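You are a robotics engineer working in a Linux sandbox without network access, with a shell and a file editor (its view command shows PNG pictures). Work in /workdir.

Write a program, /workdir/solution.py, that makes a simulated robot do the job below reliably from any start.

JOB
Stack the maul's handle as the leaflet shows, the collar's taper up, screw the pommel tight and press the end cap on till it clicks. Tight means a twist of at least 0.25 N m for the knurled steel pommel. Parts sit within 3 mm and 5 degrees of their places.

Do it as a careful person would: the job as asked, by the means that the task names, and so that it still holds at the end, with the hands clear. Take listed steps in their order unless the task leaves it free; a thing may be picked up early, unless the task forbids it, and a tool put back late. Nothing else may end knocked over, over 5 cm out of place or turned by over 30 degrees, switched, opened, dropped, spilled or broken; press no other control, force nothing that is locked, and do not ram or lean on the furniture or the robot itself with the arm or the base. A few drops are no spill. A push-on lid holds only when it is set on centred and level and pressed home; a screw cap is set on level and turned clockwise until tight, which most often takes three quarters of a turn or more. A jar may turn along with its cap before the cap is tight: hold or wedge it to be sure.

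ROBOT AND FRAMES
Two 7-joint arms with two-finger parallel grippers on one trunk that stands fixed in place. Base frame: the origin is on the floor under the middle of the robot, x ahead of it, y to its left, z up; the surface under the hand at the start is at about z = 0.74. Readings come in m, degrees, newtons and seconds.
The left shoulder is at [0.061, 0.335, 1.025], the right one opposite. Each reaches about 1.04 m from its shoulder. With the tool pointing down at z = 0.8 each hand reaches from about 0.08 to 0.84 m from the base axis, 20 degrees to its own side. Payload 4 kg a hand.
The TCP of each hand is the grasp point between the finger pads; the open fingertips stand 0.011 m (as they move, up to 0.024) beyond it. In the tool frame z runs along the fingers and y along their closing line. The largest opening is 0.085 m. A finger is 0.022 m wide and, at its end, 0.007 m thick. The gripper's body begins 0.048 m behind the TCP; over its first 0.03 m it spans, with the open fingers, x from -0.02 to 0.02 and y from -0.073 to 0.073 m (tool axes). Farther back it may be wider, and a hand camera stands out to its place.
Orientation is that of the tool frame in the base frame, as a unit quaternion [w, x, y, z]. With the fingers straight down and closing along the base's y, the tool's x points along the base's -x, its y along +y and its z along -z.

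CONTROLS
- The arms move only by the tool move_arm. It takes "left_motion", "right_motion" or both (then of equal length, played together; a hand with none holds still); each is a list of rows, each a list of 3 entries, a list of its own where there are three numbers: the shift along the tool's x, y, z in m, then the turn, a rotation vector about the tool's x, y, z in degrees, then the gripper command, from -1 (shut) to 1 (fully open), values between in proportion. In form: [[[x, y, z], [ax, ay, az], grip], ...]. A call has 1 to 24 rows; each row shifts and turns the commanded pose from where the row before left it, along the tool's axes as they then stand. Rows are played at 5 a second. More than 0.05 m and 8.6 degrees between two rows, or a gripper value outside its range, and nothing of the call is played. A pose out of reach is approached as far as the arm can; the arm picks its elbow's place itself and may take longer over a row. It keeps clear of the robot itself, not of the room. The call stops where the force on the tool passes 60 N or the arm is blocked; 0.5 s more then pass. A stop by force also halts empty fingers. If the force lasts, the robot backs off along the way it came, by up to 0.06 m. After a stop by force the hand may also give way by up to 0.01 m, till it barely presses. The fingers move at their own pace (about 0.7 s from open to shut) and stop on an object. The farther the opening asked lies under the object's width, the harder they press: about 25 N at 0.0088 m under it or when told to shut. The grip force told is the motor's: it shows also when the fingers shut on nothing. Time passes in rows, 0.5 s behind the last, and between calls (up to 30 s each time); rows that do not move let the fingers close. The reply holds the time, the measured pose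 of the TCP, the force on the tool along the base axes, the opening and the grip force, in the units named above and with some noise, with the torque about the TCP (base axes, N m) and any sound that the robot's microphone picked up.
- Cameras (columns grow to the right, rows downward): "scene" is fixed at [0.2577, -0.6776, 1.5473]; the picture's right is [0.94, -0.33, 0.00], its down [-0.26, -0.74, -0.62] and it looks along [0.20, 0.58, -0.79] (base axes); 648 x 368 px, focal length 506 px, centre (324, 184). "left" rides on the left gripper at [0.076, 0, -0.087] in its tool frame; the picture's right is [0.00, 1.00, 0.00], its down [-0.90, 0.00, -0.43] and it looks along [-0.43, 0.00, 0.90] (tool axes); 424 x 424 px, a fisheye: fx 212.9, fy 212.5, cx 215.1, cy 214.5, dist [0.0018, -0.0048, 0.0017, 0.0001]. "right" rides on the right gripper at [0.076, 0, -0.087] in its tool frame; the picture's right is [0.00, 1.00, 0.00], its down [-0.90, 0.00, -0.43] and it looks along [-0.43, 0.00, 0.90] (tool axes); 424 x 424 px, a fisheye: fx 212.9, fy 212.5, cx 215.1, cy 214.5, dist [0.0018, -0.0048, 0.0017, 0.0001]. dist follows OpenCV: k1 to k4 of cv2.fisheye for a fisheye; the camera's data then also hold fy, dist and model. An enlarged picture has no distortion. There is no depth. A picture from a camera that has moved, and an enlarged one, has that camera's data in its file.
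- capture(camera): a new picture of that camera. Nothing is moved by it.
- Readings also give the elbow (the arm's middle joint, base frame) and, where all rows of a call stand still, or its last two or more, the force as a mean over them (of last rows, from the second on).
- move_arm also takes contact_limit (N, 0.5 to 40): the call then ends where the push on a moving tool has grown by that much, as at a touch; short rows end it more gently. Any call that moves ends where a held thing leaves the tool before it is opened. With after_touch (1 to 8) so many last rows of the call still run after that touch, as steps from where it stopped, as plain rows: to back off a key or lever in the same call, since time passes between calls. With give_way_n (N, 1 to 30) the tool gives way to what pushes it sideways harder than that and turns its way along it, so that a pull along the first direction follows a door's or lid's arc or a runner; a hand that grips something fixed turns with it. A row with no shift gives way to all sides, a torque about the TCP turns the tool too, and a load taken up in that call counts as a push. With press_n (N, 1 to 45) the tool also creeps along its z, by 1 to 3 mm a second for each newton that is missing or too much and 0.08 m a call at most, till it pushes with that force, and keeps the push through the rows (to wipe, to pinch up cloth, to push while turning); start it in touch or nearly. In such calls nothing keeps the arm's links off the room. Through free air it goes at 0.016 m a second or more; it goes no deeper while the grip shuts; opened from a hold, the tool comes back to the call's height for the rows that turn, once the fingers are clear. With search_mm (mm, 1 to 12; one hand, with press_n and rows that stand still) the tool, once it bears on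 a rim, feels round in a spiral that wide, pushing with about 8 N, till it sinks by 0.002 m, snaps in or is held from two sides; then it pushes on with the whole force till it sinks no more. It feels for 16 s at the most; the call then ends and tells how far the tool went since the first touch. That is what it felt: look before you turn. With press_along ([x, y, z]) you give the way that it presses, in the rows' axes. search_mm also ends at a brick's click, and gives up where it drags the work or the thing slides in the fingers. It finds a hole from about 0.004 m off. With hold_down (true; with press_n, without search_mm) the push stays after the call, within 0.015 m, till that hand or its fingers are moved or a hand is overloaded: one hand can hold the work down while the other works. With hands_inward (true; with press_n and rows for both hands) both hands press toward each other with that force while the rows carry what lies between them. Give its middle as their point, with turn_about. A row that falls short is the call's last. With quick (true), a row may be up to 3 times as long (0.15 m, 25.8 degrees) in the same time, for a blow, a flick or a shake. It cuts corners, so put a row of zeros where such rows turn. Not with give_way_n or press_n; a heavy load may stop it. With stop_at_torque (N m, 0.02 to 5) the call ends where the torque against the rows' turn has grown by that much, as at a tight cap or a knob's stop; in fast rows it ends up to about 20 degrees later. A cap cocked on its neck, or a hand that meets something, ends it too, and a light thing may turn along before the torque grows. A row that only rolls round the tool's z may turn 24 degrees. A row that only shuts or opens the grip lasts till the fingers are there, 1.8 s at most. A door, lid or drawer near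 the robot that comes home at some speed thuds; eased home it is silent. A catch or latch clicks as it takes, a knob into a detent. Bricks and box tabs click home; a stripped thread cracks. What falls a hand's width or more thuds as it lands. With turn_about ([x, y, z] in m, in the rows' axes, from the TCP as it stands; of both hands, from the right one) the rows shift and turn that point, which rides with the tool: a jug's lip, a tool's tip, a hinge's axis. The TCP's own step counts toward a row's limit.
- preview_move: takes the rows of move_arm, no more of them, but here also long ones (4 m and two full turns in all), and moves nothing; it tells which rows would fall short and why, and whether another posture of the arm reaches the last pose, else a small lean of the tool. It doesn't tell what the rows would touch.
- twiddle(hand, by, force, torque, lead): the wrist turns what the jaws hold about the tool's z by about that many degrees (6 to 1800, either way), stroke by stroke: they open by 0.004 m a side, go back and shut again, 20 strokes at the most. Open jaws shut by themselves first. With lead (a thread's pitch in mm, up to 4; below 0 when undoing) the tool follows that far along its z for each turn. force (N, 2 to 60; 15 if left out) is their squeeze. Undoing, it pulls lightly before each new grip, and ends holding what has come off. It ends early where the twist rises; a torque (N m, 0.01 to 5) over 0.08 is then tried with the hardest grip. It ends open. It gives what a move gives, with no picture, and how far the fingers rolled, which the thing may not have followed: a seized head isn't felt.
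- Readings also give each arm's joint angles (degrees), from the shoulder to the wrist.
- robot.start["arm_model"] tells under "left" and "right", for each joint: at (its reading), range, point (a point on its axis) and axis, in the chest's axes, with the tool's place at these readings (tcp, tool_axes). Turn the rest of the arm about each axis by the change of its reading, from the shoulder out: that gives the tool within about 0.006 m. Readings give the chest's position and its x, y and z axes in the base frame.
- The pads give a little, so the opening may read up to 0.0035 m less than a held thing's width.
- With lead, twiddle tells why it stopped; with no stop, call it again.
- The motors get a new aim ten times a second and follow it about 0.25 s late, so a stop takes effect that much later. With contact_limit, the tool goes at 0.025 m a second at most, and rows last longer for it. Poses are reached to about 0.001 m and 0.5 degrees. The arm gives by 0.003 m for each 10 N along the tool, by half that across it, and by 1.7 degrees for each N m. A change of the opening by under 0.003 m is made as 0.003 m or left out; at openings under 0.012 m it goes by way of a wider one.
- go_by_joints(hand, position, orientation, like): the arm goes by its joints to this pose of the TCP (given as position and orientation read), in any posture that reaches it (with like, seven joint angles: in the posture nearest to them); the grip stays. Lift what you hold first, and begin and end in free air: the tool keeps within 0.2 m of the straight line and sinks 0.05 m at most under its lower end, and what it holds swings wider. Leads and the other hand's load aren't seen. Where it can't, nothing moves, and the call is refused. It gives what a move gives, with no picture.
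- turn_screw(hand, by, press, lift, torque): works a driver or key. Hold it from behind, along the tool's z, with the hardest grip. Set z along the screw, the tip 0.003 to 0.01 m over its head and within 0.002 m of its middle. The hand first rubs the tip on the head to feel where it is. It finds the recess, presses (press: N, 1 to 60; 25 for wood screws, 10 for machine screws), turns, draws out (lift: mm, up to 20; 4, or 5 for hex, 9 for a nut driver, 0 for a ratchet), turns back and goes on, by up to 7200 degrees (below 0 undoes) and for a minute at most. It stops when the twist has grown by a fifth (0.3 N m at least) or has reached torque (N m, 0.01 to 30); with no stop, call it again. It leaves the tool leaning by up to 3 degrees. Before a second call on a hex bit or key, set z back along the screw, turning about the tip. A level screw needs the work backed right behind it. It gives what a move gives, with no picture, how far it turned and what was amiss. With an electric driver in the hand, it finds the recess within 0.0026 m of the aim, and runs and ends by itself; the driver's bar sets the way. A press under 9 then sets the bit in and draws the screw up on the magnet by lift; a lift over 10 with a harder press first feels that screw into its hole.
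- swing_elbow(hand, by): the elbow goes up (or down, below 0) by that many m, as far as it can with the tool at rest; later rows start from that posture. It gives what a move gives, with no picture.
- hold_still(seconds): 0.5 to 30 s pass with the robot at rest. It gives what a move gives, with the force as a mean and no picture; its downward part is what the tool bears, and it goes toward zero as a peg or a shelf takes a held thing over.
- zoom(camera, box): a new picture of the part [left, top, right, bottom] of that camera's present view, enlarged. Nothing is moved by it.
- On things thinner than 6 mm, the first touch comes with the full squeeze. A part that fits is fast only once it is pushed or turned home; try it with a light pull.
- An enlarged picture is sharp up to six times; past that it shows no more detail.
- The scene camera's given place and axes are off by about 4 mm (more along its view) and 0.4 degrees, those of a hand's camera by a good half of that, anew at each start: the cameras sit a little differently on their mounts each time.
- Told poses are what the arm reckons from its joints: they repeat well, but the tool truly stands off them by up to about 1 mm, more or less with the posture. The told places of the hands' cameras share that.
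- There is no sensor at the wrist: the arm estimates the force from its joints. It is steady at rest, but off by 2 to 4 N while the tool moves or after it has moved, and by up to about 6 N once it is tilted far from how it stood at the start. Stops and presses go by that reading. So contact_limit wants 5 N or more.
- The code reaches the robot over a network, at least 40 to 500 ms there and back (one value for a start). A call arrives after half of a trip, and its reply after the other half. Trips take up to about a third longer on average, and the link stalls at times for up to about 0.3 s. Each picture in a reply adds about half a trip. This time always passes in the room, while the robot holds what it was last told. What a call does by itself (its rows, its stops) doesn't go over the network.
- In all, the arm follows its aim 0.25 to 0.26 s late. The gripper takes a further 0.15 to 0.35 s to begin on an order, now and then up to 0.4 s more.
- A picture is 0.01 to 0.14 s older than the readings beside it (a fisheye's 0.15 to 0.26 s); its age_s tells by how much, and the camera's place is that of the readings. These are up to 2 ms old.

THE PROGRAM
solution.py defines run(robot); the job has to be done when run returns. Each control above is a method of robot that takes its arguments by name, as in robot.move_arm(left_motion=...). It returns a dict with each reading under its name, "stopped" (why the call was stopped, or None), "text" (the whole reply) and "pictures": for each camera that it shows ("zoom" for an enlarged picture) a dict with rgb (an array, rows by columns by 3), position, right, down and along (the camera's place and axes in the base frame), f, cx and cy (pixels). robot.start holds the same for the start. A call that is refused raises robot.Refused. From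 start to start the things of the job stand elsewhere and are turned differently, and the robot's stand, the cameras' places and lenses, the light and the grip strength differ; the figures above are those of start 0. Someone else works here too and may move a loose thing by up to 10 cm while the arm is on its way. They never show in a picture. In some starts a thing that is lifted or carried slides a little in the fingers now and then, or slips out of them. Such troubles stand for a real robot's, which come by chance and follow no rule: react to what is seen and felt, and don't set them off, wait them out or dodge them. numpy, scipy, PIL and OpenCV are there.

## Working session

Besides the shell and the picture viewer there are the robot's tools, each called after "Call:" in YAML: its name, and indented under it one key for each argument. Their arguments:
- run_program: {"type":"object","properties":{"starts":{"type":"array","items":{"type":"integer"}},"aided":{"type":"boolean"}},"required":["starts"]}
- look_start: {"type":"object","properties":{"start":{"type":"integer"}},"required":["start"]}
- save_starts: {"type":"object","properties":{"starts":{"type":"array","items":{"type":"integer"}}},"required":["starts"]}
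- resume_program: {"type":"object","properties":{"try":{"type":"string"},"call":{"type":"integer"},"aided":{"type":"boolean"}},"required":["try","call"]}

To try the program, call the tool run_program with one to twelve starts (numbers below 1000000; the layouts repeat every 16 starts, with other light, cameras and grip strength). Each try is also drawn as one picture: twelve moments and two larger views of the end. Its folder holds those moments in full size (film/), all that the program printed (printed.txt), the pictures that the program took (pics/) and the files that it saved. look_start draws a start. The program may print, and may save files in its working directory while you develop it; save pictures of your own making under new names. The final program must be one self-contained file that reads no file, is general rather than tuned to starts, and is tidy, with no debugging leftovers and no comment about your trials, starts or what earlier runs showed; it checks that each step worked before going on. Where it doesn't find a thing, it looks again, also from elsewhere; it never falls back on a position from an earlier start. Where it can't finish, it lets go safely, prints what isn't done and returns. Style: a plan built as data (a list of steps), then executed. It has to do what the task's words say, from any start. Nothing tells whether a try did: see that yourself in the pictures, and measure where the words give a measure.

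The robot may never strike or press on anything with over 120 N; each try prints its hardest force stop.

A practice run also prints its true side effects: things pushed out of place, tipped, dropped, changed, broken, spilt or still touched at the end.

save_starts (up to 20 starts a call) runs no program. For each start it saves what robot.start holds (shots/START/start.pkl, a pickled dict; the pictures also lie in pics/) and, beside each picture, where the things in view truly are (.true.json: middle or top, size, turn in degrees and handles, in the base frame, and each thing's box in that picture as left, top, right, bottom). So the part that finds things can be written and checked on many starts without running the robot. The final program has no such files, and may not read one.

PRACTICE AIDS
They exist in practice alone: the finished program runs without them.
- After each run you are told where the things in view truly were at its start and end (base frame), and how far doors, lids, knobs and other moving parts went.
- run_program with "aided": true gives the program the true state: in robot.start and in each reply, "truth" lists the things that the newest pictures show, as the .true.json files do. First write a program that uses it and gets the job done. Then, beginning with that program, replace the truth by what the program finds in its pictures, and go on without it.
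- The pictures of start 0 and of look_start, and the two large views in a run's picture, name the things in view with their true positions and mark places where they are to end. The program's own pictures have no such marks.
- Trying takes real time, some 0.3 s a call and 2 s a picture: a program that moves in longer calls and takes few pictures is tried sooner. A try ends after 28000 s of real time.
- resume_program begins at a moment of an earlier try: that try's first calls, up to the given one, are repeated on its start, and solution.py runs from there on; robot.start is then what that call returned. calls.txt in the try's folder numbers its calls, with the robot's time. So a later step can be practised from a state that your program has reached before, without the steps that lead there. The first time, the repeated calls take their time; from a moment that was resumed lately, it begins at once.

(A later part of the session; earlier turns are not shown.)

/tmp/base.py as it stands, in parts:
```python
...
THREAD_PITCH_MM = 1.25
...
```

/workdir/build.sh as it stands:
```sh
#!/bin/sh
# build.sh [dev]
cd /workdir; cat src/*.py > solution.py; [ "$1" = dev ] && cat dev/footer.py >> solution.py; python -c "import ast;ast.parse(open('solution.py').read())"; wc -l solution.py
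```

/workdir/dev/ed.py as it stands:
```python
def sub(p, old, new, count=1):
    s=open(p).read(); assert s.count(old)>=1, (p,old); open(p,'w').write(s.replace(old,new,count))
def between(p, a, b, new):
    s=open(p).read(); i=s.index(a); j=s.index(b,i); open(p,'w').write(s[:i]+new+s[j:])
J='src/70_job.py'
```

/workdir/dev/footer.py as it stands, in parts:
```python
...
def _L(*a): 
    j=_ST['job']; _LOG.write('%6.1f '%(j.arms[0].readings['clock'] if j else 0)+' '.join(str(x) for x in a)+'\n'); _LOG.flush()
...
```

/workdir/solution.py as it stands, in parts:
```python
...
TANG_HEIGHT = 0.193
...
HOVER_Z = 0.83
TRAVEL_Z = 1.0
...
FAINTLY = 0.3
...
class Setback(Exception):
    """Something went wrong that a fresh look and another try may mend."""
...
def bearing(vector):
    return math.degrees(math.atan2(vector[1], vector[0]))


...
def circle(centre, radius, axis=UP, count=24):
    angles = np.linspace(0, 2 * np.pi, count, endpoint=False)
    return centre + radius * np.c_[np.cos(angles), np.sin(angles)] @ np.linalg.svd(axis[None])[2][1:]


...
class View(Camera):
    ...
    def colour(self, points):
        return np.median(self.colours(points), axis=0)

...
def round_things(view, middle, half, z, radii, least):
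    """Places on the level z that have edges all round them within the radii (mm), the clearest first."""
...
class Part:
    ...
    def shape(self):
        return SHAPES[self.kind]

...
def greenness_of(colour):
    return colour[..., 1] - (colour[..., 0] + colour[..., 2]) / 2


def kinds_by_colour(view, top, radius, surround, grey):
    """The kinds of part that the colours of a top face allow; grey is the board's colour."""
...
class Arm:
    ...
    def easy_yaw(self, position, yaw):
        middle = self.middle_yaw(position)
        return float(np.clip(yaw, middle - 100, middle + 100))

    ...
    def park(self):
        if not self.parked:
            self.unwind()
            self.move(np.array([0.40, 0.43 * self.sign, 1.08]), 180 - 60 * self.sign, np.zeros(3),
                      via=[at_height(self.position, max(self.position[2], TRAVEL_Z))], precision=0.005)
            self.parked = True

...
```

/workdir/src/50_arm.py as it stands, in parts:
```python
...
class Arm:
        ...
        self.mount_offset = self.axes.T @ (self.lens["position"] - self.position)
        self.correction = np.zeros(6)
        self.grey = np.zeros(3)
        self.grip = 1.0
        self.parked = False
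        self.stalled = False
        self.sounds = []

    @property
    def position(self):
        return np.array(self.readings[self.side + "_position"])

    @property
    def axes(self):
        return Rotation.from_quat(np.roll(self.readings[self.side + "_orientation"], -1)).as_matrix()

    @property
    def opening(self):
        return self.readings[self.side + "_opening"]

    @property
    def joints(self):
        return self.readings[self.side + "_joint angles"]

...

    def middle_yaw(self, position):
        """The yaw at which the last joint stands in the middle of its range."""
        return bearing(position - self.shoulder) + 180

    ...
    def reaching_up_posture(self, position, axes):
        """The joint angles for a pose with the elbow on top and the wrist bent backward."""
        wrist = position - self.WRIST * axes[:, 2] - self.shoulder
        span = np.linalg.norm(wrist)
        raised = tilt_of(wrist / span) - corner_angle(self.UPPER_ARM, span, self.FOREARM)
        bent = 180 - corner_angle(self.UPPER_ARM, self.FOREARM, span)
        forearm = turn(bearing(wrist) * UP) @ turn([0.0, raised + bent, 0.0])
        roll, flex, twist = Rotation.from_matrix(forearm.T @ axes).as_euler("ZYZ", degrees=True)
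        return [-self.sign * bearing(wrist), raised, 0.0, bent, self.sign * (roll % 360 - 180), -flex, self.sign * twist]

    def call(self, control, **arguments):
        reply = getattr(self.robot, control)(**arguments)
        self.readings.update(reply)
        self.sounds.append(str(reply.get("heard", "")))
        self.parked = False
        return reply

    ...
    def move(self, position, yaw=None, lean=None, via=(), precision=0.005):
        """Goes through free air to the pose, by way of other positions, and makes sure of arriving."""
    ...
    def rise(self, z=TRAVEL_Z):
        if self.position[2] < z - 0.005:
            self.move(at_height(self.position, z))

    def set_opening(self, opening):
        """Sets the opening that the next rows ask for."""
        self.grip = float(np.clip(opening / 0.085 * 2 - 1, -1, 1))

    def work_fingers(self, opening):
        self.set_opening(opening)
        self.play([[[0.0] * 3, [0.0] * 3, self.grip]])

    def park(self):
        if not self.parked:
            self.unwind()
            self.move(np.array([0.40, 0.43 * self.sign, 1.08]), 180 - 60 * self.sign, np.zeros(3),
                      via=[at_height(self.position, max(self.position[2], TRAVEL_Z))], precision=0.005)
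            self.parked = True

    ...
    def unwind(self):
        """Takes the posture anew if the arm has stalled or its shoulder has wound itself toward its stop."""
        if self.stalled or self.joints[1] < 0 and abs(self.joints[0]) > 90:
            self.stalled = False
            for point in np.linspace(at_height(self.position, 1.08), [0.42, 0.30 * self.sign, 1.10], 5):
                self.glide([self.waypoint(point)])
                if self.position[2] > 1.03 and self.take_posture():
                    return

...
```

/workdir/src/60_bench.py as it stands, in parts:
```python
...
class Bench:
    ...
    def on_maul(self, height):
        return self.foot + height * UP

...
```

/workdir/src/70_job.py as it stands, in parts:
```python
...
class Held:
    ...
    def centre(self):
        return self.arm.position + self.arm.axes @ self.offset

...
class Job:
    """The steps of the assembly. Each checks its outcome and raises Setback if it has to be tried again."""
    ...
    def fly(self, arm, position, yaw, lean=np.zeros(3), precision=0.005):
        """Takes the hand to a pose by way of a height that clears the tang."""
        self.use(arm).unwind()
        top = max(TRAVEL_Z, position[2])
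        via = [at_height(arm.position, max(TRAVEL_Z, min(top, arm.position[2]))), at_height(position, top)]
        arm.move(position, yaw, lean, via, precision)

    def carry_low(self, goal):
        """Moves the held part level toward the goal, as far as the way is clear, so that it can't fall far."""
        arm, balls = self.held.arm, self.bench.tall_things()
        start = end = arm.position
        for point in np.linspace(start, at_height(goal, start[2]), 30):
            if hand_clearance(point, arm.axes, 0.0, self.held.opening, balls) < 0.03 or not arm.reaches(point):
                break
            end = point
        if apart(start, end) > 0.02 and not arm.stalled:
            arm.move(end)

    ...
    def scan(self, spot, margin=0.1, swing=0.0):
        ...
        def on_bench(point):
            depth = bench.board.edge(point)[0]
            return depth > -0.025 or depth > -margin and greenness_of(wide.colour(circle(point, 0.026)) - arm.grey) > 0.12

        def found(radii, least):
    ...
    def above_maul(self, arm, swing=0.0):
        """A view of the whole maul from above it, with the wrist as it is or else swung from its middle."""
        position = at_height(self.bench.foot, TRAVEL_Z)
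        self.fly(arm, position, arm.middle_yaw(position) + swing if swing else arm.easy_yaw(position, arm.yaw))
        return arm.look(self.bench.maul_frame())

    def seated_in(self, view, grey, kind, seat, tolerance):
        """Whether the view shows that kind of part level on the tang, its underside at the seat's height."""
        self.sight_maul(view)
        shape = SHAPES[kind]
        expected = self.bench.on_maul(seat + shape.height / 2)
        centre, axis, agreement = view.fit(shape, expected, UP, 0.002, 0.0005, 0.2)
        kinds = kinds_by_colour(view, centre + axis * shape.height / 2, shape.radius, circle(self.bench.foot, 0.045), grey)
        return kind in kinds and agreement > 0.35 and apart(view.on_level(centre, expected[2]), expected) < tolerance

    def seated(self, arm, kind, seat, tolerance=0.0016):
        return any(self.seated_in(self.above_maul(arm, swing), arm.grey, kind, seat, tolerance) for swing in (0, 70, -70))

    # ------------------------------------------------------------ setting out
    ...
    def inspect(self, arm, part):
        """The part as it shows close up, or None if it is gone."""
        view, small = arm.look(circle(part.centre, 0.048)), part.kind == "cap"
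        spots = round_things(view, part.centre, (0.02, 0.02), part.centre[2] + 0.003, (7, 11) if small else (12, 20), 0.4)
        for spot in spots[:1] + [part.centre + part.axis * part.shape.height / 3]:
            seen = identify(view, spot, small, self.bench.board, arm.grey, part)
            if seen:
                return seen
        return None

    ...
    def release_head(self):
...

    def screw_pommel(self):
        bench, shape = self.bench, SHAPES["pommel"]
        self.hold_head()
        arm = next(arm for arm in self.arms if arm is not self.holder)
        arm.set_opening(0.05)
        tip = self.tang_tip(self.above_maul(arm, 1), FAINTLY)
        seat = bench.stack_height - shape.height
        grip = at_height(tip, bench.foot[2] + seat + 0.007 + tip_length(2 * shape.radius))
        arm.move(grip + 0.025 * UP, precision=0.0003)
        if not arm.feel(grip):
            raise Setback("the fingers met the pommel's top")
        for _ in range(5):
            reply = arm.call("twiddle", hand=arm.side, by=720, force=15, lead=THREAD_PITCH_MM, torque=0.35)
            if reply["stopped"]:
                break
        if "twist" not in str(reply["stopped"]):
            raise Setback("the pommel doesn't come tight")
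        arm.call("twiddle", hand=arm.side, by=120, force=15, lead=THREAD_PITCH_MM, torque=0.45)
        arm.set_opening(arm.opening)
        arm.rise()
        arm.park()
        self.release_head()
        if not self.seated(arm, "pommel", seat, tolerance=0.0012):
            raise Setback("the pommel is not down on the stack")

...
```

```bash
cd /workdir && cat > /tmp/e3.py <<'EOF'
exec(open('dev/ed.py').read())
A='src/50_arm.py'
sub(A,'''        """Takes the posture anew if the arm has stalled or its shoulder has wound itself toward its stop."""
        if self.stalled or self.joints[1] < 0 and abs(self.joints[0]) > 90:
''','''        """Takes the posture anew if the arm is wound up, going back toward its side until that can be done."""
        if self.wound_up:
''')
sub(A,'''    def middle_yaw(self, position):''','''    @property
    def wound_up(self):
        """Whether the arm has stalled, or its shoulder has tipped over backward and turned toward its stop."""
        return self.stalled or self.joints[1] < 0 and abs(self.joints[0]) > 90

    def middle_yaw(self, position):''')
sub(J,'and not arm.stalled:','and not arm.wound_up:')
sub(A,'''        return [-self.sign * bearing(wrist), raised, 0.0, bent, self.sign * (roll % 360 - 180), -flex, self.sign * twist]
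''','''        angles = [-bearing(wrist), raised, 0.0, bent, roll % 360 - 180, -flex, twist]
        return [angle * self.sign if joint % 2 == 0 else angle for joint, angle in enumerate(angles)]
''')
sub(J,'''            return depth > -0.025 or depth > -margin and greenness_of(wide.colour(circle(point, 0.026)) - arm.grey) > 0.12
''','''            on_table = greenness_of(wide.colour(circle(point, 0.026)) - arm.grey) > 0.12
            return depth > -0.025 or depth > -margin and on_table
''')
sub(J,'''        kinds = kinds_by_colour(view, centre + axis * shape.height / 2, shape.radius, circle(self.bench.foot, 0.045), grey)
''','''        top = centre + axis * shape.height / 2
        kinds = kinds_by_colour(view, top, shape.radius, circle(self.bench.foot, 0.045), grey)
''')
sub(J,'''        return any(self.seated_in(self.above_maul(arm, swing), arm.grey, kind, seat, tolerance) for swing in (0, 70, -70))
''','''        views = (self.above_maul(arm, swing) for swing in (0, 70, -70))
        return any(self.seated_in(view, arm.grey, kind, seat, tolerance) for view in views)
''')
sub(J,'''        spots = round_things(view, part.centre, (0.02, 0.02), part.centre[2] + 0.003, (7, 11) if small else (12, 20), 0.4)
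''','''        radii = (7, 11) if small else (12, 20)
        spots = round_things(view, part.centre, (0.02, 0.02), part.centre[2] + 0.003, radii, 0.4)
''')
sub(A,''', max(self.position[2], TRAVEL_Z))], precision=0.005)''',''', max(self.position[2], TRAVEL_Z))])''')
EOF
python /tmp/e3.py; awk 'length>120{print FILENAME": "FNR": "length}' src/*.py
cat > dev/stress1.py <<'EOF'

# ---- dev only: fault injection: pretend the maul moved; drop parts low
_FAKE={'stack part 3 (red)':(0.05,0.04),'stack part 9 (shim)':(-0.03,-0.06),'screw the pommel tight':(0.0,0.06),'set the cap on':(0.06,-0.03)}
_DROP={'stack part 1 (collar)','stack part 4 (shim)','set the pommel on','stack part 6 (cream)'}
_c2=carry_out
def carry_out(job,step):
    _ST['fake']=_FAKE.get(step.name); _ST['drop']=step.name in _DROP
    if step.name.startswith('screw'): _fake(job)
    return _c2(job,step)
def _fake(job):
    if _ST.get('fake'):
        job.bench.foot=job.bench.foot+np.r_[_ST['fake'],0]; _ST['fake']=None; _L('FAKE')
_lu=Job.line_up
def _line_up(job):
    if _ST.get('drop'):
        _ST['drop']=False; a=job.held.arm; _L('DROP'); a.work_fingers(0.06); a.work_fingers(0.0)
        raise Setback('dropped on purpose')
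    if job.held.arm.position[2]<HOVER_Z: job.carry_low(job.bench.foot); job.held.arm.rise()
    _fake(job); return _lu(job)
Job.line_up=_line_up
EOF
./build.sh dev; cat dev/stress1.py >> solution.py
```

```text
1561 solution.py
```

Call:
run_program:
  starts: [45,51]
  aided: true

```text
start 45: the program ran to its end; ended at 741 s after 454 calls; force stops 0; side effects: none; picture: runs/030_start45/film.png
truly, at the start (base frame, m): maul head middle [0.478, -0.001, 0.851], turned -82.0 degrees; brass collar middle [0.35, -0.4, 0.76], turned 147.0 degrees; black leather washer middle [0.604, -0.034, 0.758], turned 83.0 degrees; red leather washer middle [0.482, -0.094, 0.758], turned -18.0 degrees; brass shim middle [0.431, -0.434, 0.763], turned -89.0 degrees; orange leather washer middle [0.56, -0.222, 0.759], turned 82.0 degrees; cream leather washer middle [0.356, -0.094, 0.759], turned -74.0 degrees; orange leather washer middle [0.486, -0.512, 0.759], turned 18.0 degrees; cream leather washer middle [0.398, 0.08, 0.759], turned -87.0 degrees; brass shim middle [0.428, -0.064, 0.763], turned -89.0 degrees; red leather washer middle [0.327, -0.222, 0.758], turned 168.0 degrees; black leather washer middle [0.555, -0.125, 0.758], turned -137.0 degrees; knurled steel pommel middle [0.504, 0.072, 0.76], turned 35.0 degrees; brass end cap middle [0.439, -0.14, 0.76], turned 73.0 degrees; maul board middle [0.459, -0.204, 0.753], turned -89.0 degrees
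truly, at the end (base frame, m): maul head middle [0.476, 0.001, 0.851], turned -83.0 degrees; brass collar middle [0.477, 0.001, 0.832], turned 150.0 degrees; black leather washer middle [0.477, 0.001, 0.843], turned 88.0 degrees; red leather washer middle [0.476, 0.001, 0.852], turned 10.0 degrees; brass shim middle [0.476, 0.001, 0.905], turned 14.0 degrees; orange leather washer middle [0.476, 0.001, 0.865], turned 84.0 degrees; cream leather washer middle [0.476, 0.001, 0.898], turned -73.0 degrees; orange leather washer middle [0.476, 0.001, 0.887], turned 27.0 degrees; cream leather washer middle [0.476, 0.0, 0.876], turned -83.0 degrees; brass shim middle [0.477, 0.001, 0.858], turned -83.0 degrees; red leather washer middle [0.476, 0.001, 0.911], turned 150.0 degrees; black leather washer middle [0.476, 0.001, 0.92], turned -137.0 degrees; knurled steel pommel middle [0.476, 0.001, 0.936], turned 34.0 degrees; brass end cap middle [0.439, -0.14, 0.76], turned 73.0 degrees; yellow duster middle [0.612, 0.359, 0.763], its own corners [[0.721, 0.385, 0.742], [0.627, 0.369, 0.74], [0.535, 0.268, 0.741], [0.632, 0.388, 0.802]], 20% lying open; maul board middle [0.459, -0.204, 0.753], turned -89.0 degrees
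stack part 1 (collar): dropped on purpose
stack part 3 (red): the maul is not where it was
stack part 4 (shim): dropped on purpose
stack part 6 (cream): dropped on purpose
stack part 9 (shim): the maul is not where it was
set the pommel on: dropped on purpose
screw the pommel tight: the hand met something beside the head
screw the pommel tight: the hand met something beside the head
screw the pommel tight: the hand met something beside the head
screw the pommel tight: the hand met something beside the head
screw the pommel tight: the hand met something beside the head
screw the pommel tight: the hand met something beside the head
screw the pommel tight: the hand met something beside the head
screw the pommel tight: the hand met something beside the head
Stopped at 'screw the pommel tight': 8 tries failed
Not done: screw the pommel tight; set the cap on; press the cap home; take the hands away

start 51: the program ran to its end; ended at 929 s after 463 calls; force stops 0; side effects: none; picture: runs/030_start51/film.png
truly, at the start (base frame, m): maul head middle [0.343, 0.147, 0.851], turned -179.0 degrees; brass collar middle [0.295, -0.246, 0.76], turned -172.0 degrees; black leather washer middle [0.599, 0.264, 0.758], turned -36.0 degrees; red leather washer middle [0.491, -0.039, 0.758], turned -151.0 degrees; brass shim middle [0.427, -0.251, 0.763], turned -89.0 degrees; orange leather washer middle [0.627, -0.034, 0.756], turned 96.0 degrees; cream leather washer middle [0.314, -0.148, 0.759], turned 11.0 degrees; orange leather washer middle [0.421, -0.349, 0.759], turned 67.0 degrees; cream leather washer middle [0.451, 0.29, 0.759], turned -115.0 degrees; brass shim middle [0.418, 0.119, 0.763], turned -89.0 degrees; red leather washer middle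 [0.497, 0.034, 0.758], turned -118.0 degrees; black leather washer middle [0.554, -0.03, 0.758], turned -156.0 degrees; knurled steel pommel middle [0.351, 0.035, 0.76], turned -27.0 degrees; brass end cap middle [0.463, -0.09, 0.76], turned 137.0 degrees; maul board middle [0.451, -0.02, 0.753], turned -89.0 degrees
truly, at the end (base frame, m): maul head middle [0.345, 0.148, 0.851], turned -180.0 degrees; brass collar middle [0.345, 0.148, 0.832], turned -167.0 degrees; black leather washer middle [0.345, 0.148, 0.92], turned -35.0 degrees; red leather washer middle [0.345, 0.149, 0.911], turned -154.0 degrees; brass shim middle [0.345, 0.148, 0.905], turned -15.0 degrees; orange leather washer middle [0.345, 0.148, 0.865], turned 107.0 degrees; cream leather washer middle [0.345, 0.148, 0.898], turned 3.0 degrees; orange leather washer middle [0.345, 0.148, 0.887], turned 66.0 degrees; cream leather washer middle [0.345, 0.148, 0.876], turned -114.0 degrees; brass shim middle [0.345, 0.148, 0.858], turned -91.0 degrees; red leather washer middle [0.345, 0.148, 0.852], turned -151.0 degrees; black leather washer middle [0.345, 0.148, 0.843], turned -151.0 degrees; knurled steel pommel middle [0.345, 0.148, 0.931], turned -101.0 degrees; brass end cap middle [0.345, 0.148, 0.946], turned 96.0 degrees; yellow duster middle [0.612, 0.559, 0.763], its own corners [[0.721, 0.585, 0.742], [0.627, 0.568, 0.74], [0.535, 0.468, 0.741], [0.633, 0.588, 0.802]], 20% lying open
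stack part 1 (collar): dropped on purpose
stack part 3 (red): the maul is not where it was
stack part 4 (shim): dropped on purpose
stack part 6 (cream): dropped on purpose
stack part 9 (shim): the maul is not where it was
set the pommel on: dropped on purpose
screw the pommel tight: the maul is not where it was
set the cap on: the maul is not where it was
The maul is assembled.
```

```bash
cd /workdir && grep -A22 "STEP screw" runs/030_start45/log.txt | cut -c1-190; grep -A25 "STEP screw" runs/030_start51/log.txt | cut -c1-190;  grep " maul " runs/030_start51/log.txt | awk '{print $4}' | tr '\n' ' '
```

```text
 512.9 STEP screw the pommel tight
 514.5    go_by_joints right None  z 1.06 F [1.1, 0.1, -2.7] o 0.0853 [1.3, 29.9, 0.9, 108.2, 101.4, -76.6, -43.5] 
 525.4   #106 maul 0.51 tilt 0.3 [479.0, 61.5, 850.6] true maul head err [1.0, 62.5, -0.4] tilt 0
 525.4    move_arm right stopped in row 7 (right hand): the force on the tool changed by as muc  z 0.8074 F [1.8, -0.5, -1.5] o 0.0853
 528.6 PRINT screw the pommel tight: the hand met something beside the head
 532.5    go_by_joints right None  z 1.0998 F [0.1, 1.3, -1.0] o 0.0853 [1.1, 6.6, -4.1, 89.5, 0.6, 83.6, 54.8] 
 542.8    go_by_joints right None  z 1.0602 F [1.8, 2.4, -1.4] o 0.0853 [1.4, 29.7, 1.0, 108.1, 101.6, -76.6, -43.7] 
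 553.7   #107 maul 0.53 tilt 0.2 [477.8, 59.2, 851.3] true maul head err [-0.2, 60.2, 0.3] tilt 0
 553.7    move_arm right stopped in row 7 (right hand): the force on the tool changed by as muc  z 0.8069 F [1.4, 0.8, -1.9] o 0.0853
 556.8 PRINT screw the pommel tight: the hand met something beside the head
 560.9    go_by_joints right None  z 1.1004 F [0.8, 0.1, -1.2] o 0.0853 [-1.5, 6.6, -7.1, 89.5, 1.0, 83.6, 54.1] 
 571.1    go_by_joints right None  z 1.0599 F [2.8, 1.7, -2.7] o 0.0853 [0.6, 29.8, -0.3, 108.1, 101.9, -75.9, -43.6] 
 582.9   #108 maul 0.53 tilt 0.1 [478.2, 59.1, 851.3] true maul head err [0.2, 59.1, 0.3] tilt 0
 582.9    move_arm right stopped in row 7 (right hand): the force on the tool changed by as muc  z 0.8075 F [2.8, -1.0, -3.0] o 0.0853
 586.1 PRINT screw the pommel tight: the hand met something beside the head
 590.0    go_by_joints right None  z 1.1001 F [0.7, 0.6, -1.1] o 0.0853 [-1.1, 6.8, -6.5, 89.3, 0.9, 83.7, 54.7] 
 599.6    go_by_joints right None  z 1.0603 F [1.5, 0.9, -3.9] o 0.0853 [0.1, 29.8, -0.8, 108.1, 102.1, -75.9, -43.6] 
 610.4   #109 maul 0.44 tilt 0.3 [479.4, 54.9, 850.5] true maul head err [1.4, 54.9, -0.5] tilt 0
 610.4    move_arm right stopped in row 7 (right hand): the force on the tool changed by as muc  z 0.8069 F [2.3, -0.9, -2.2] o 0.0853
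 613.5 PRINT screw the pommel tight: the hand met something beside the head
 617.4    go_by_joints right None  z 1.1003 F [0.7, 0.0, -1.4] o 0.0853 [1.2, 6.7, -4.0, 89.3, 0.7, 83.8, 54.7] 
 628.0    go_by_joints right None  z 1.0604 F [3.9, 0.3, -2.0] o 0.0853 [-0.2, 29.7, -1.3, 108.3, 102.0, -75.4, -43.7] 
 638.8   #110 maul 0.52 tilt 0.3 [476.8, 61.3, 850.2] true maul head err [-1.2, 61.3, -0.8] tilt 0
 615.2 STEP screw the pommel tight
 620.9    go_by_joints right None  z 1.0599 F [1.4, 2.6, 0.3] o 0.0848 [21.2, 33.1, -2.6, 101.7, 101.8, -74.1, -47.4] 
 633.2   #106 maul 0.11 tilt 0.1 [339.7, 200.4, 850.1] true maul head err [-4.3, 52.4, -0.9] tilt 0
 633.2 PRINT screw the pommel tight: the maul is not where it was
 638.9    go_by_joints right None  z 1.0994 F [1.1, -0.1, -0.2] o 0.0848 [-1.4, 6.9, -6.8, 89.3, 0.8, 83.9, 54.4] 
 653.8   #108 maul 0.5 tilt 0.1 [344.7, 148.0, 850.8] true maul head err [0.7, 0.0, -0.2] tilt 0
 659.0    go_by_joints right None  z 1.0599 F [2.4, 3.3, 0.4] o 0.0848 [14.5, 31.1, -1.4, 106.0, 105.8, -79.1, -43.9] 
 670.9   #109 maul 0.33 tilt 0.4 [341.5, 150.4, 851.0] true maul head err [-2.5, 2.4, -0.0] tilt 0
 681.2   #110 maul 0.62 tilt 0.1 [346.3, 148.2, 850.7] true maul head err [1.3, 0.2, -0.3] tilt 0
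 687.6    twiddle left None  z 0.9539 F [1.3, 1.0, -1.8] o 0.0552 [30.0, 10.2, -1.6, 113.8, -0.7, 55.5, 1.3] 720.0
 749.7    twiddle left None  z 0.9515 F [1.4, 1.1, -0.5] o 0.0552 [22.1, 10.8, -10.2, 113.8, 0.6, 55.1, -0.4] 720.0
 812.0    twiddle left the twist at the wrist rose to the torque asked for  z 0.9512 F [0.6, -0.5, 0.9] o 0.0556 [10.5, 12.1, -24.2, 113.3, 4.5, 55.3, 83.9] 71.0
 828.7    twiddle left None  z 0.9516 F [1.2, -1.0, -0.8] o 0.0544 [-25.3, 29.2, -78.7, 113.6, 31.6, 63.1, 174.9] 120.0
 850.8    swing_elbow left None  z 1.0001 F [1.5, -0.2, -1.4] o 0.0544 [-30.5, 29.5, -88.0, 107.5, 30.0, 72.9, 175.3] 
 864.5    go_by_joints right None  z 1.0999 F [-0.3, 1.0, -1.0] o 0.0852 [-0.7, 6.6, -5.7, 89.5, 0.5, 83.6, 54.8] 
 879.4   #111 maul 0.62 tilt 0.1 [346.4, 148.4, 850.5] true maul head err [1.4, 0.4, -0.5] tilt 0
 879.4   #111 shown pommel True 0.73 0.1 [0.2, -0.4] true knurled steel pommel err [1.2, 0.4, 0.5] tilt 0
 879.4 STEP set the cap on
 879.4   choose cap [461.2, -89.9, 760.6] left 133 0.0 True
 883.9   #112 id ('cap', 0, {'cap': 0.34}) small [465.0, -93.0] true brass end cap err [1.3, -0.7, 1.3] tilt 0
 891.9   picked cap 0.018 [-0.0, -0.0, 17.9]
 895.5 FAKE
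 897.1   #113 maul 0.13 tilt 0.4 [400.5, 113.8, 850.6] true maul head err [55.5, -34.2, -0.4] tilt 0
 900.5   #114 maul 0.11 tilt 0.1 [407.3, 124.3, 850.5] true maul head err [62.3, -23.7, -0.5] tilt 0
 904.9   #115 maul 0.12 tilt 0.2 [399.9, 123.6, 850.7] true maul head err [54.9, -24.4, -0.3] tilt 0
 904.9   #115 maul 0.12 tilt 0.2 [399.9, 123.6, 850.7] true maul head err [54.9, -24.4, -0.3] tilt 0
0.67 0.65 0.67 0.65 0.65 0.69 0.67 0.65 0.65 the 0.64 0.64 0.47 0.63 0.54 0.54 0.39 0.59 0.12 0.11 0.13 0.13 part 0.6 0.55 0.55 0.47 0.63 0.54 0.54 0.44 0.59 0.55 0.55 0.42 0.58 0.56 0.56 0.45 0.62 0.57 0.57 0.5 0.62 0.56 0.56 0.62 0.64 0.1 0.18 0.15 0.15 part 0.6 0.61 0.61 0.65 0.64 0.58 0.58 0.59 0.64 0.52 0.52 0.52 0.59 0.55 0.55 0.54 0.59 0.11 the 0.5 0.33 0.62 0.62 0.13 0.11 0.12 0.12 the 0.23 0.65 0.57 0.57 0.49 0.52 maul 
```

```bash
cd /workdir && cat > /tmp/e4.py <<'EOF'
exec(open('dev/ed.py').read())
sub(J,'''        arm.call("twiddle", hand=arm.side, by=120, force=15, lead=THREAD_PITCH_MM, torque=0.45)
        arm.set_opening(arm.opening)
        arm.rise()
''','''        arm.move(arm.position, arm.middle_yaw(grip) + 30)
        arm.call("twiddle", hand=arm.side, by=90, force=15, lead=THREAD_PITCH_MM, torque=0.45)
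        arm.rise()
''')
sub(J,'''        arm.set_opening(0.05)
        tip = self.tang_tip''','''        arm.set_opening(0.055)
        tip = self.tang_tip''')
sub(J,'''            self.release_head()
        if self.maul_lost:''','''            self.release_head()
            self.maul_lost = True
        if self.maul_lost:''')
EOF
python /tmp/e4.py; grep -h -B1 "move_arm.*held thing left" runs/0[12]*/log.txt | cut -c1-140 | grep -v "^--" | head -40; grep -h "twiddle" runs/02[035]*/log.txt | cut -c1-170 | grep -v "720.0" | head -30
```

```text
  82.7   #32 id ('collar', 0, {'collar': 1.41, 'shim': 0.29})  [424.0, -369.0] true brass collar err [0.5, 1.3, 0.2] tilt 0
  88.5    move_arm right stopped in row 1 (right hand): the held thing left the tool; the comma  z 0.8118 F [0.1, -0.7, -0.9] o 0.0314
 488.8   picked pommel 0.0356 [-0.0, 0.0, 18.1]
 488.8    move_arm left stopped in row 4 (left hand): the held thing left the tool; the comman  z 0.8116 F [-1.0, -0.6, -0.5] o 0.0
 103.2   #31 id ('collar', 1, {'collar': 1.09, 'shim': 0.29})  [352.0, -398.0] true brass collar err [1.2, 1.0, 0.2] tilt 0
 112.4    move_arm right stopped in row 1 (right hand): the held thing left the tool; the comma  z 0.8113 F [2.0, -3.7, 0.1] o 0.0312
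 101.6   #34 id ('collar', 0, {'collar': 1.41, 'shim': 0.79})  [541.0, -187.0] true brass collar err [0.9, -0.6, 1.0] tilt 0
 107.6    move_arm right stopped in row 1 (right hand): the held thing left the tool; the comma  z 0.8112 F [-1.4, 1.8, 0.2] o 0.0312
 637.1   picked cap 0.0176 [0.3, -0.0, 18.6]
 637.1    move_arm right stopped in row 3 (right hand): the held thing left the tool; the comma  z 0.8139 F [-0.9, 3.2, -0.2] o 0.0
 613.7    twiddle left the twist at the wrist rose to the torque asked for  z 0.9498 F [0.7, 0.3, 2.0] o 0.0541 [-6.4, 16.4, -48.5, 113.0, 15.1, 56.6, 47.5] 63.0
 639.3    twiddle left the twist at the wrist rose to the torque asked for  z 0.95 F [0.6, -0.7, 1.5] o 0.0541 [-7.9, 17.1, -50.6, 112.8, 15.9, 57.0, 56.5] 1.0
 570.7    twiddle right the twist at the wrist rose to the torque asked for  z 0.9513 F [1.1, -1.2, 1.8] o 0.0545 [30.5, 44.9, -13.5, 57.9, 9.7, 78.5, 21.6] 27.0
 594.6    twiddle right the twist at the wrist rose to the torque asked for  z 0.9512 F [1.2, 0.1, 1.3] o 0.0545 [31.4, 44.7, -11.2, 57.9, 7.9, 78.5, 12.3] 2.0
 551.4    twiddle left the twist at the wrist rose to the torque asked for  z 0.9509 F [0.1, -0.8, -0.1] o 0.0553 [13.5, 27.7, -21.5, 90.7, 11.5, 64.0, 36.7] 42.0
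 575.9    twiddle left the twist at the wrist rose to the torque asked for  z 0.9511 F [1.6, -2.0, -1.6] o 0.0541 [12.5, 27.9, -23.0, 90.7, 12.2, 64.2, 42.4] 1.0
 500.6    twiddle right the twist at the wrist rose to the torque asked for  z 0.9504 F [0.8, 0.4, 0.6] o 0.0541 [43.3, 31.5, -15.8, 83.2, 9.5, 66.3, 12.2] 37.0
 525.1    twiddle right the twist at the wrist rose to the torque asked for  z 0.9509 F [1.6, 2.6, 0.2] o 0.0541 [44.9, 31.4, -13.0, 82.9, 7.7, 66.5, 1.8] 1.0
 592.0    twiddle left the twist at the wrist rose to the torque asked for  z 0.9521 F [0.6, 0.2, 0.3] o 0.0541 [18.5, 9.1, -7.0, 115.6, 2.7, 55.6, -10.2] 47.0
 607.3    twiddle left the twist at the wrist rose to the torque asked for  z 0.9522 F [0.3, -0.5, 0.5] o 0.0541 [18.0, 9.1, -7.1, 115.6, 2.3, 55.7, -8.2] 2.0
 646.6    twiddle right the twist at the wrist rose to the torque asked for  z 0.9489 F [1.3, -1.9, 1.8] o 0.055 [28.8, 35.7, -15.7, 76.1, 9.1, 69.4, 22.5] 27.0
 671.2    twiddle right the twist at the wrist rose to the torque asked for  z 0.9488 F [2.4, -2.2, 0.7] o 0.055 [33.3, 34.8, -7.8, 76.6, 4.5, 68.7, -6.1] 22.0
 503.2    twiddle right the twist at the wrist rose to the torque asked for  z 0.953 F [0.7, -1.2, 0.6] o 0.0539 [33.8, 45.2, -17.0, 57.7, 11.9, 78.1, 27.0] 27.0
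 527.3    twiddle right the twist at the wrist rose to the torque asked for  z 0.9531 F [-1.0, -1.8, 0.0] o 0.0539 [36.4, 44.4, -11.2, 58.1, 7.9, 77.5, 4.0] 11.0
 485.8    twiddle right None  z 0.9528 F [0.4, -1.4, -0.6] o 0.0551 [72.2, 66.8, 103.6, 82.8, -67.8, 105.8, -170.7] 429.0
 551.6    twiddle right the twist at the wrist rose to the torque asked for  z 0.9472 F [-0.5, -0.1, -1.3] o 0.0541 [70.7, 48.2, 73.4, 82.6, -45.8, 83.3, -137.1] 310.0
 594.7    twiddle right the twist at the wrist rose to the torque asked for  z 0.9475 F [-0.1, -1.8, 0.4] o 0.0541 [71.4, 49.8, 76.4, 82.6, -48.0, 84.9, -154.2] 10.0
 627.7    twiddle right the twist at the wrist rose to the torque asked for  z 0.9517 F [-1.3, 0.0, -0.9] o 0.0543 [63.1, 17.8, 55.2, 111.5, -17.0, 58.8, -126.4] 27.0
 641.7    twiddle right the twist at the wrist rose to the torque asked for  z 0.9517 F [-0.8, 0.1, -1.8] o 0.0543 [65.0, 18.6, 58.2, 111.6, -18.3, 59.3, -137.9] 1.0
 644.4    twiddle right the twist at the wrist rose to the torque asked for  z 0.9506 F [0.0, 0.3, 1.3] o 0.0551 [19.6, 7.1, -21.0, 119.0, 4.7, 54.6, 14.4] 38.0
 660.8    twiddle right the twist at the wrist rose to the torque asked for  z 0.9506 F [-0.5, -0.7, 0.6] o 0.0543 [20.5, 7.2, -19.4, 118.8, 3.8, 54.8, 1.1] 8.0
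 738.6    twiddle left the twist at the wrist rose to the torque asked for  z 0.9508 F [-1.6, -0.9, 0.0] o 0.0552 [11.4, -3.3, -17.1, 129.1, -0.1, 54.7, 8.7] 61.0
 755.5    twiddle left the twist at the wrist rose to the torque asked for  z 0.9509 F [-1.7, -1.0, -1.7] o 0.0545 [15.0, -3.5, -13.9, 129.3, 0.2, 54.8, 74.5] 58.0
 585.5    twiddle right the twist at the wrist rose to the torque asked for  z 0.9531 F [-0.8, 1.2, 1.2] o 0.0551 [20.8, 31.4, -8.4, 81.8, 5.0, 66.9, 7.5] 37.0
 611.1    twiddle right the twist at the wrist rose to the torque asked for  z 0.9531 F [1.1, -0.9, 1.4] o 0.0543 [22.3, 31.3, -6.1, 81.7, 3.7, 67.0, -1.3] 1.0
 569.3    twiddle left the twist at the wrist rose to the torque asked for  z 0.9517 F [-0.2, -0.6, 0.5] o 0.0547 [-20.8, 38.6, -76.2, 102.8, 40.5, 72.4, 132.7] 37.0
 585.8    twiddle left the twist at the wrist rose to the torque asked for  z 0.9518 F [-0.9, 0.3, 0.0] o 0.0557 [-21.2, 39.7, -77.7, 102.8, 41.6, 73.2, 138.2] 1.0
 524.0    twiddle left the twist at the wrist rose to the torque asked for  z 0.9518 F [0.8, -0.4, 0.4] o 0.054 [-1.8, 30.8, -61.8, 102.0, 29.5, 64.6, 123.7] 27.0
 539.2    twiddle left the twist at the wrist rose to the torque asked for  z 0.952 F [0.3, -0.5, -0.6] o 0.0544 [-2.5, 32.2, -64.3, 101.7, 31.5, 65.9, 131.5] 2.0
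 612.0    twiddle left the twist at the wrist rose to the torque asked for  z 0.9502 F [1.3, -0.4, -0.2] o 0.0543 [17.0, 9.3, -6.0, 115.8, -0.4, 55.0, -0.1] 54.0
```

```bash
cd /workdir && cat > /tmp/e5.py <<'EOF'
exec(open('dev/ed.py').read())
between(J,'        for _ in range(5):\n            reply = arm.call("twiddle"','        arm.rise()\n        arm.park()','''        if not any(self.twist(arm, 720, 0.35) for _ in range(5)):
            raise Setback("the pommel doesn't come tight")
        self.twist(arm, 90, 0.45)
''')
sub(J,'''    def screw_pommel(self):''','''    def twist(self, arm, by, torque):
        """Turns the pommel on, from the middle of the wrist's range, and tells whether the torque was reached."""
        arm.move(arm.position, arm.middle_yaw(arm.position) + 20)
        stopped = arm.call("twiddle", hand=arm.side, by=by, force=15, lead=THREAD_PITCH_MM, torque=torque)["stopped"]
        if stopped and "twist" not in stopped:
            raise Setback(f"the {arm.side} arm was stopped: {stopped}")
        return bool(stopped)

    def screw_pommel(self):''')
sub(J,'self.above_maul(arm, 1), FAINTLY)','self.above_maul(arm, 20), FAINTLY)')
EOF
python /tmp/e5.py
cat > dev/stress2.py <<'EOF'

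# ---- dev only: fault injection: drop parts from height
_DROP={'stack part 1 (collar)':'high','stack part 2 (black)':'high','stack part 4 (shim)':'tang','stack part 5 (orange)':'tang','stack part 7 (orange)':'high','stack part 9 (shim)':'high','set the pommel on':'high','set the cap on':'high','stack part 10 (red)':'tang'}
_c2=carry_out
def carry_out(job,step):
    _ST['drop']=_DROP.get(step.name)
    return _c2(job,step)
_lu=Job.line_up
def _line_up(job):
    how,_ST['drop']=_ST.get('drop'),None
    if how:
        a=job.held.arm; job.carry_low(job.bench.foot); a.rise()
        if how=='tang':
            p=job.bench.on_maul(TANG_HEIGHT+0.073); job.fly(a,p,a.easy_yaw(p,a.yaw))
        _L('DROP',how,a.position); a.work_fingers(0.06); a.work_fingers(0.0)
        raise Setback('dropped on purpose '+how)
    return _lu(job)
Job.line_up=_line_up
EOF
./build.sh dev; cat dev/stress2.py >> solution.py
```

```text
1565 solution.py
```

Call:
run_program:
  starts: [46,48]
  aided: true

```text
start 46: the program ran to its end; ended at 366 s after 253 calls; force stops 0; side effects: none; picture: runs/031_start46/film.png
truly, at the start (base frame, m): maul head middle [0.51, 0.069, 0.851], turned -141.0 degrees; brass collar middle [0.555, -0.247, 0.76], turned 88.0 degrees; black leather washer middle [0.676, 0.186, 0.758], turned -85.0 degrees; red leather washer middle [0.408, 0.064, 0.758], turned 148.0 degrees; brass shim middle [0.479, -0.199, 0.763], turned -90.0 degrees; orange leather washer middle [0.639, 0.085, 0.759], turned 104.0 degrees; cream leather washer middle [0.329, -0.111, 0.754], turned 129.0 degrees; orange leather washer middle [0.454, -0.256, 0.759], turned -71.0 degrees; cream leather washer middle [0.421, 0.287, 0.759], turned 69.0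 degrees; brass shim middle [0.481, 0.171, 0.763], turned -90.0 degrees; red leather washer middle [0.549, -0.058, 0.758], turned 88.0 degrees; black leather washer middle [0.673, -0.116, 0.758], turned -11.0 degrees; knurled steel pommel middle [0.453, -0.028, 0.76], turned -1.0 degrees; brass end cap middle [0.388, 0.138, 0.76], turned -137.0 degrees; maul board middle [0.51, 0.031, 0.753], turned -90.0 degrees
truly, at the end (base frame, m): maul head middle [0.51, 0.069, 0.851], turned -141.0 degrees; black leather washer middle [0.51, 0.069, 0.843], turned -122.0 degrees; red leather washer middle [0.51, 0.069, 0.852], turned 160.0 degrees; brass shim middle [0.479, -0.199, 0.763], turned -90.0 degrees; orange leather washer middle [0.639, 0.085, 0.759], turned 104.0 degrees; cream leather washer middle [0.329, -0.111, 0.754], turned 129.0 degrees; orange leather washer middle [0.455, -0.256, 0.759], turned -71.0 degrees; cream leather washer middle [0.421, 0.287, 0.759], turned 69.0 degrees; brass shim middle [0.499, 0.013, 0.755], turned -5.0 degrees; red leather washer middle [0.573, -0.092, 0.758], turned 58.0 degrees; black leather washer middle [0.673, -0.116, 0.758], turned -11.0 degrees; knurled steel pommel middle [0.453, -0.028, 0.76], turned -1.0 degrees; brass end cap middle [0.388, 0.138, 0.76], turned -137.0 degrees; yellow duster middle [0.662, 0.559, 0.763], its own corners [[0.771, 0.585, 0.742], [0.677, 0.568, 0.74], [0.585, 0.468, 0.741], [0.683, 0.588, 0.802]], 20% lying open
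stack part 1 (collar): dropped on purpose high
stack part 2 (black): dropped on purpose high
stack part 4 (shim): dropped on purpose tang
stack part 4 (shim): the fingers missed the shim
stack part 4 (shim): the fingers missed the shim
stack part 4 (shim): the fingers missed the shim
stack part 4 (shim): the fingers missed the shim
stack part 4 (shim): the fingers missed the shim
stack part 4 (shim): the fingers missed the shim
stack part 4 (shim): the fingers missed the shim
Stopped at 'stack part 4 (shim)': 8 tries failed
Not done: stack part 4 (shim); stack part 5 (orange); stack part 6 (cream); stack part 7 (orange); stack part 8 (cream);

start 48: the program crashed; ended at 266 s after 198 calls; force stops 0; side effects: none; picture: runs/031_start48/film.png
truly, at the start (base frame, m): maul head middle [0.428, -0.022, 0.851], turned 64.0 degrees; brass collar middle [0.429, -0.369, 0.76], turned -45.0 degrees; black leather washer middle [0.622, 0.133, 0.758], turned -175.0 degrees; red leather washer middle [0.393, -0.14, 0.758], turned 50.0 degrees; brass shim middle [0.485, -0.286, 0.763], turned -88.0 degrees; orange leather washer middle [0.626, 0.045, 0.759], turned -133.0 degrees; cream leather washer middle [0.489, -0.225, 0.759], turned -2.0 degrees; orange leather washer middle [0.624, -0.336, 0.759], turned 98.0 degrees; cream leather washer middle [0.428, 0.185, 0.759], turned -107.0 degrees; brass shim middle [0.475, 0.084, 0.763], turned -88.0 degrees; red leather washer middle [0.362, 0.067, 0.758], turned 116.0 degrees; black leather washer middle [0.598, -0.072, 0.758], turned -1.0 degrees; knurled steel pommel middle [0.507, 0.016, 0.76], turned -67.0 degrees; brass end cap middle [0.475, -0.095, 0.76], turned 115.0 degrees; maul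 board middle [0.509, -0.055, 0.753], turned -88.0 degrees
truly, at the end (base frame, m): maul head middle [0.428, -0.023, 0.851], turned 64.0 degrees; brass collar middle [0.428, -0.023, 0.832], turned -52.0 degrees; black leather washer middle [0.622, 0.133, 0.758], turned -175.0 degrees; red leather washer middle [0.393, -0.14, 0.758], turned 50.0 degrees; brass shim middle [0.485, -0.286, 0.763], turned -88.0 degrees; orange leather washer middle [0.626, 0.045, 0.759], turned -133.0 degrees; cream leather washer middle [0.489, -0.225, 0.759], turned -2.0 degrees; orange leather washer middle [0.624, -0.336, 0.759], turned 98.0 degrees; cream leather washer middle [0.428, 0.185, 0.759], turned -107.0 degrees; brass shim middle [0.079, -0.159, 0.047], turned 122.0 degrees; red leather washer middle [0.428, -0.022, 0.852], turned 123.0 degrees; black leather washer middle [0.428, -0.023, 0.843], turned 4.0 degrees; knurled steel pommel middle [0.507, 0.016, 0.76], turned -67.0 degrees; brass end cap middle [0.475, -0.095, 0.76], turned 115.0 degrees; yellow duster middle [0.662, 0.459, 0.763], its own corners [[0.771, 0.485, 0.742], [0.677, 0.469, 0.74], [0.585, 0.368, 0.741], [0.682, 0.488, 0.802]], 20% lying open

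stack part 2 (black): dropped on purpose high
stack part 4 (shim): dropped on purpose tang
Traceback (most recent call last):
  File "solution.py", line 1563, in run
    try: _run(_Rob(robot))
         ~~~~^^^^^^^^^^^^^
  File "solution.py", line 1497, in run
    carry_out(job, step)
    ~~~~~~~~~^^^^^^^^^^^
  File "solution.py", line 1572, in carry_out
    return _c2(job,step)
  File "solution.py", line 1558, in carry_out
    _ST['job']=job; _L('STEP',step.name); return _carry(job,step)
                                                 ~~~~~~^^^^^^^^^^
  File "solution.py", line 1487, in carry_out
    return step.action(job, *step.arguments)
           ~~~~~~~~~~~^^^^^^^^^^^^^^^^^^^^^^
  File "solution.py", line 1301, in stack
    self.put_on(kind, bench.stack_height, thread_on)
    ~~~~~~~~~~~^^^^^^^^^^^^^^^^^^^^^^^^^^^^^^^^^^^^^
  File "solution.py", line 1287, in put_on
    elif self.survey(lambda: self.bench.lacking(kind) <= 0):
         ~~~~~~~~~~~^^^^^^^^^^^^^^^^^^^^^^^^^^^^^^^^^^^^^^^
  File "solution.py", line 998, in survey
    self.scan(spot, margin, swing)
    ~~~~~~~~~^^^^^^^^^^^^^^^^^^^^^
  File "solution.py", line 980, in scan
    self.note(identify(view, point, small, bench.board, arm.grey, known), known)
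              ~~~~~~~~^^^^^^^^^^^^^^^^^^^^^^^^^^^^^^^^^^^^^^^^^^^^^^^^^^
  File "solution.py", line 1541, in w
    r=f(*a,**k); after(r,*a,**k); return r
                 ~~~~~^^^^^^^^^^
  File "solution.py", line 1544, in <lambda>
    _wrap(globals(),'identify',lambda r,v,spot,small,*a:_L('  #%d id'%(len(_DATA)-1),r and (r.kind,round(tilt_of(r.axis)),{k:round(float(x),2) for k,x in r.votes.items()}),'small'*small,_r(spot[:2],n=0),_vs(r.centre if r else spot)))
                                                                                                                                                                                                           ~~~^^^^^^^^^^^^^^^^^^^^^^^^^
  File "solution.py", line 1516, in _vs
    t=_near(p,name); return '' if t is None else 'true %s err %s tilt %s'%(t['name'].replace(' leather washer',''),_r(p-t['centre']),t['tilt'])
                                                                                                                                     ~^^^^^^^^
KeyError: 'tilt'
```

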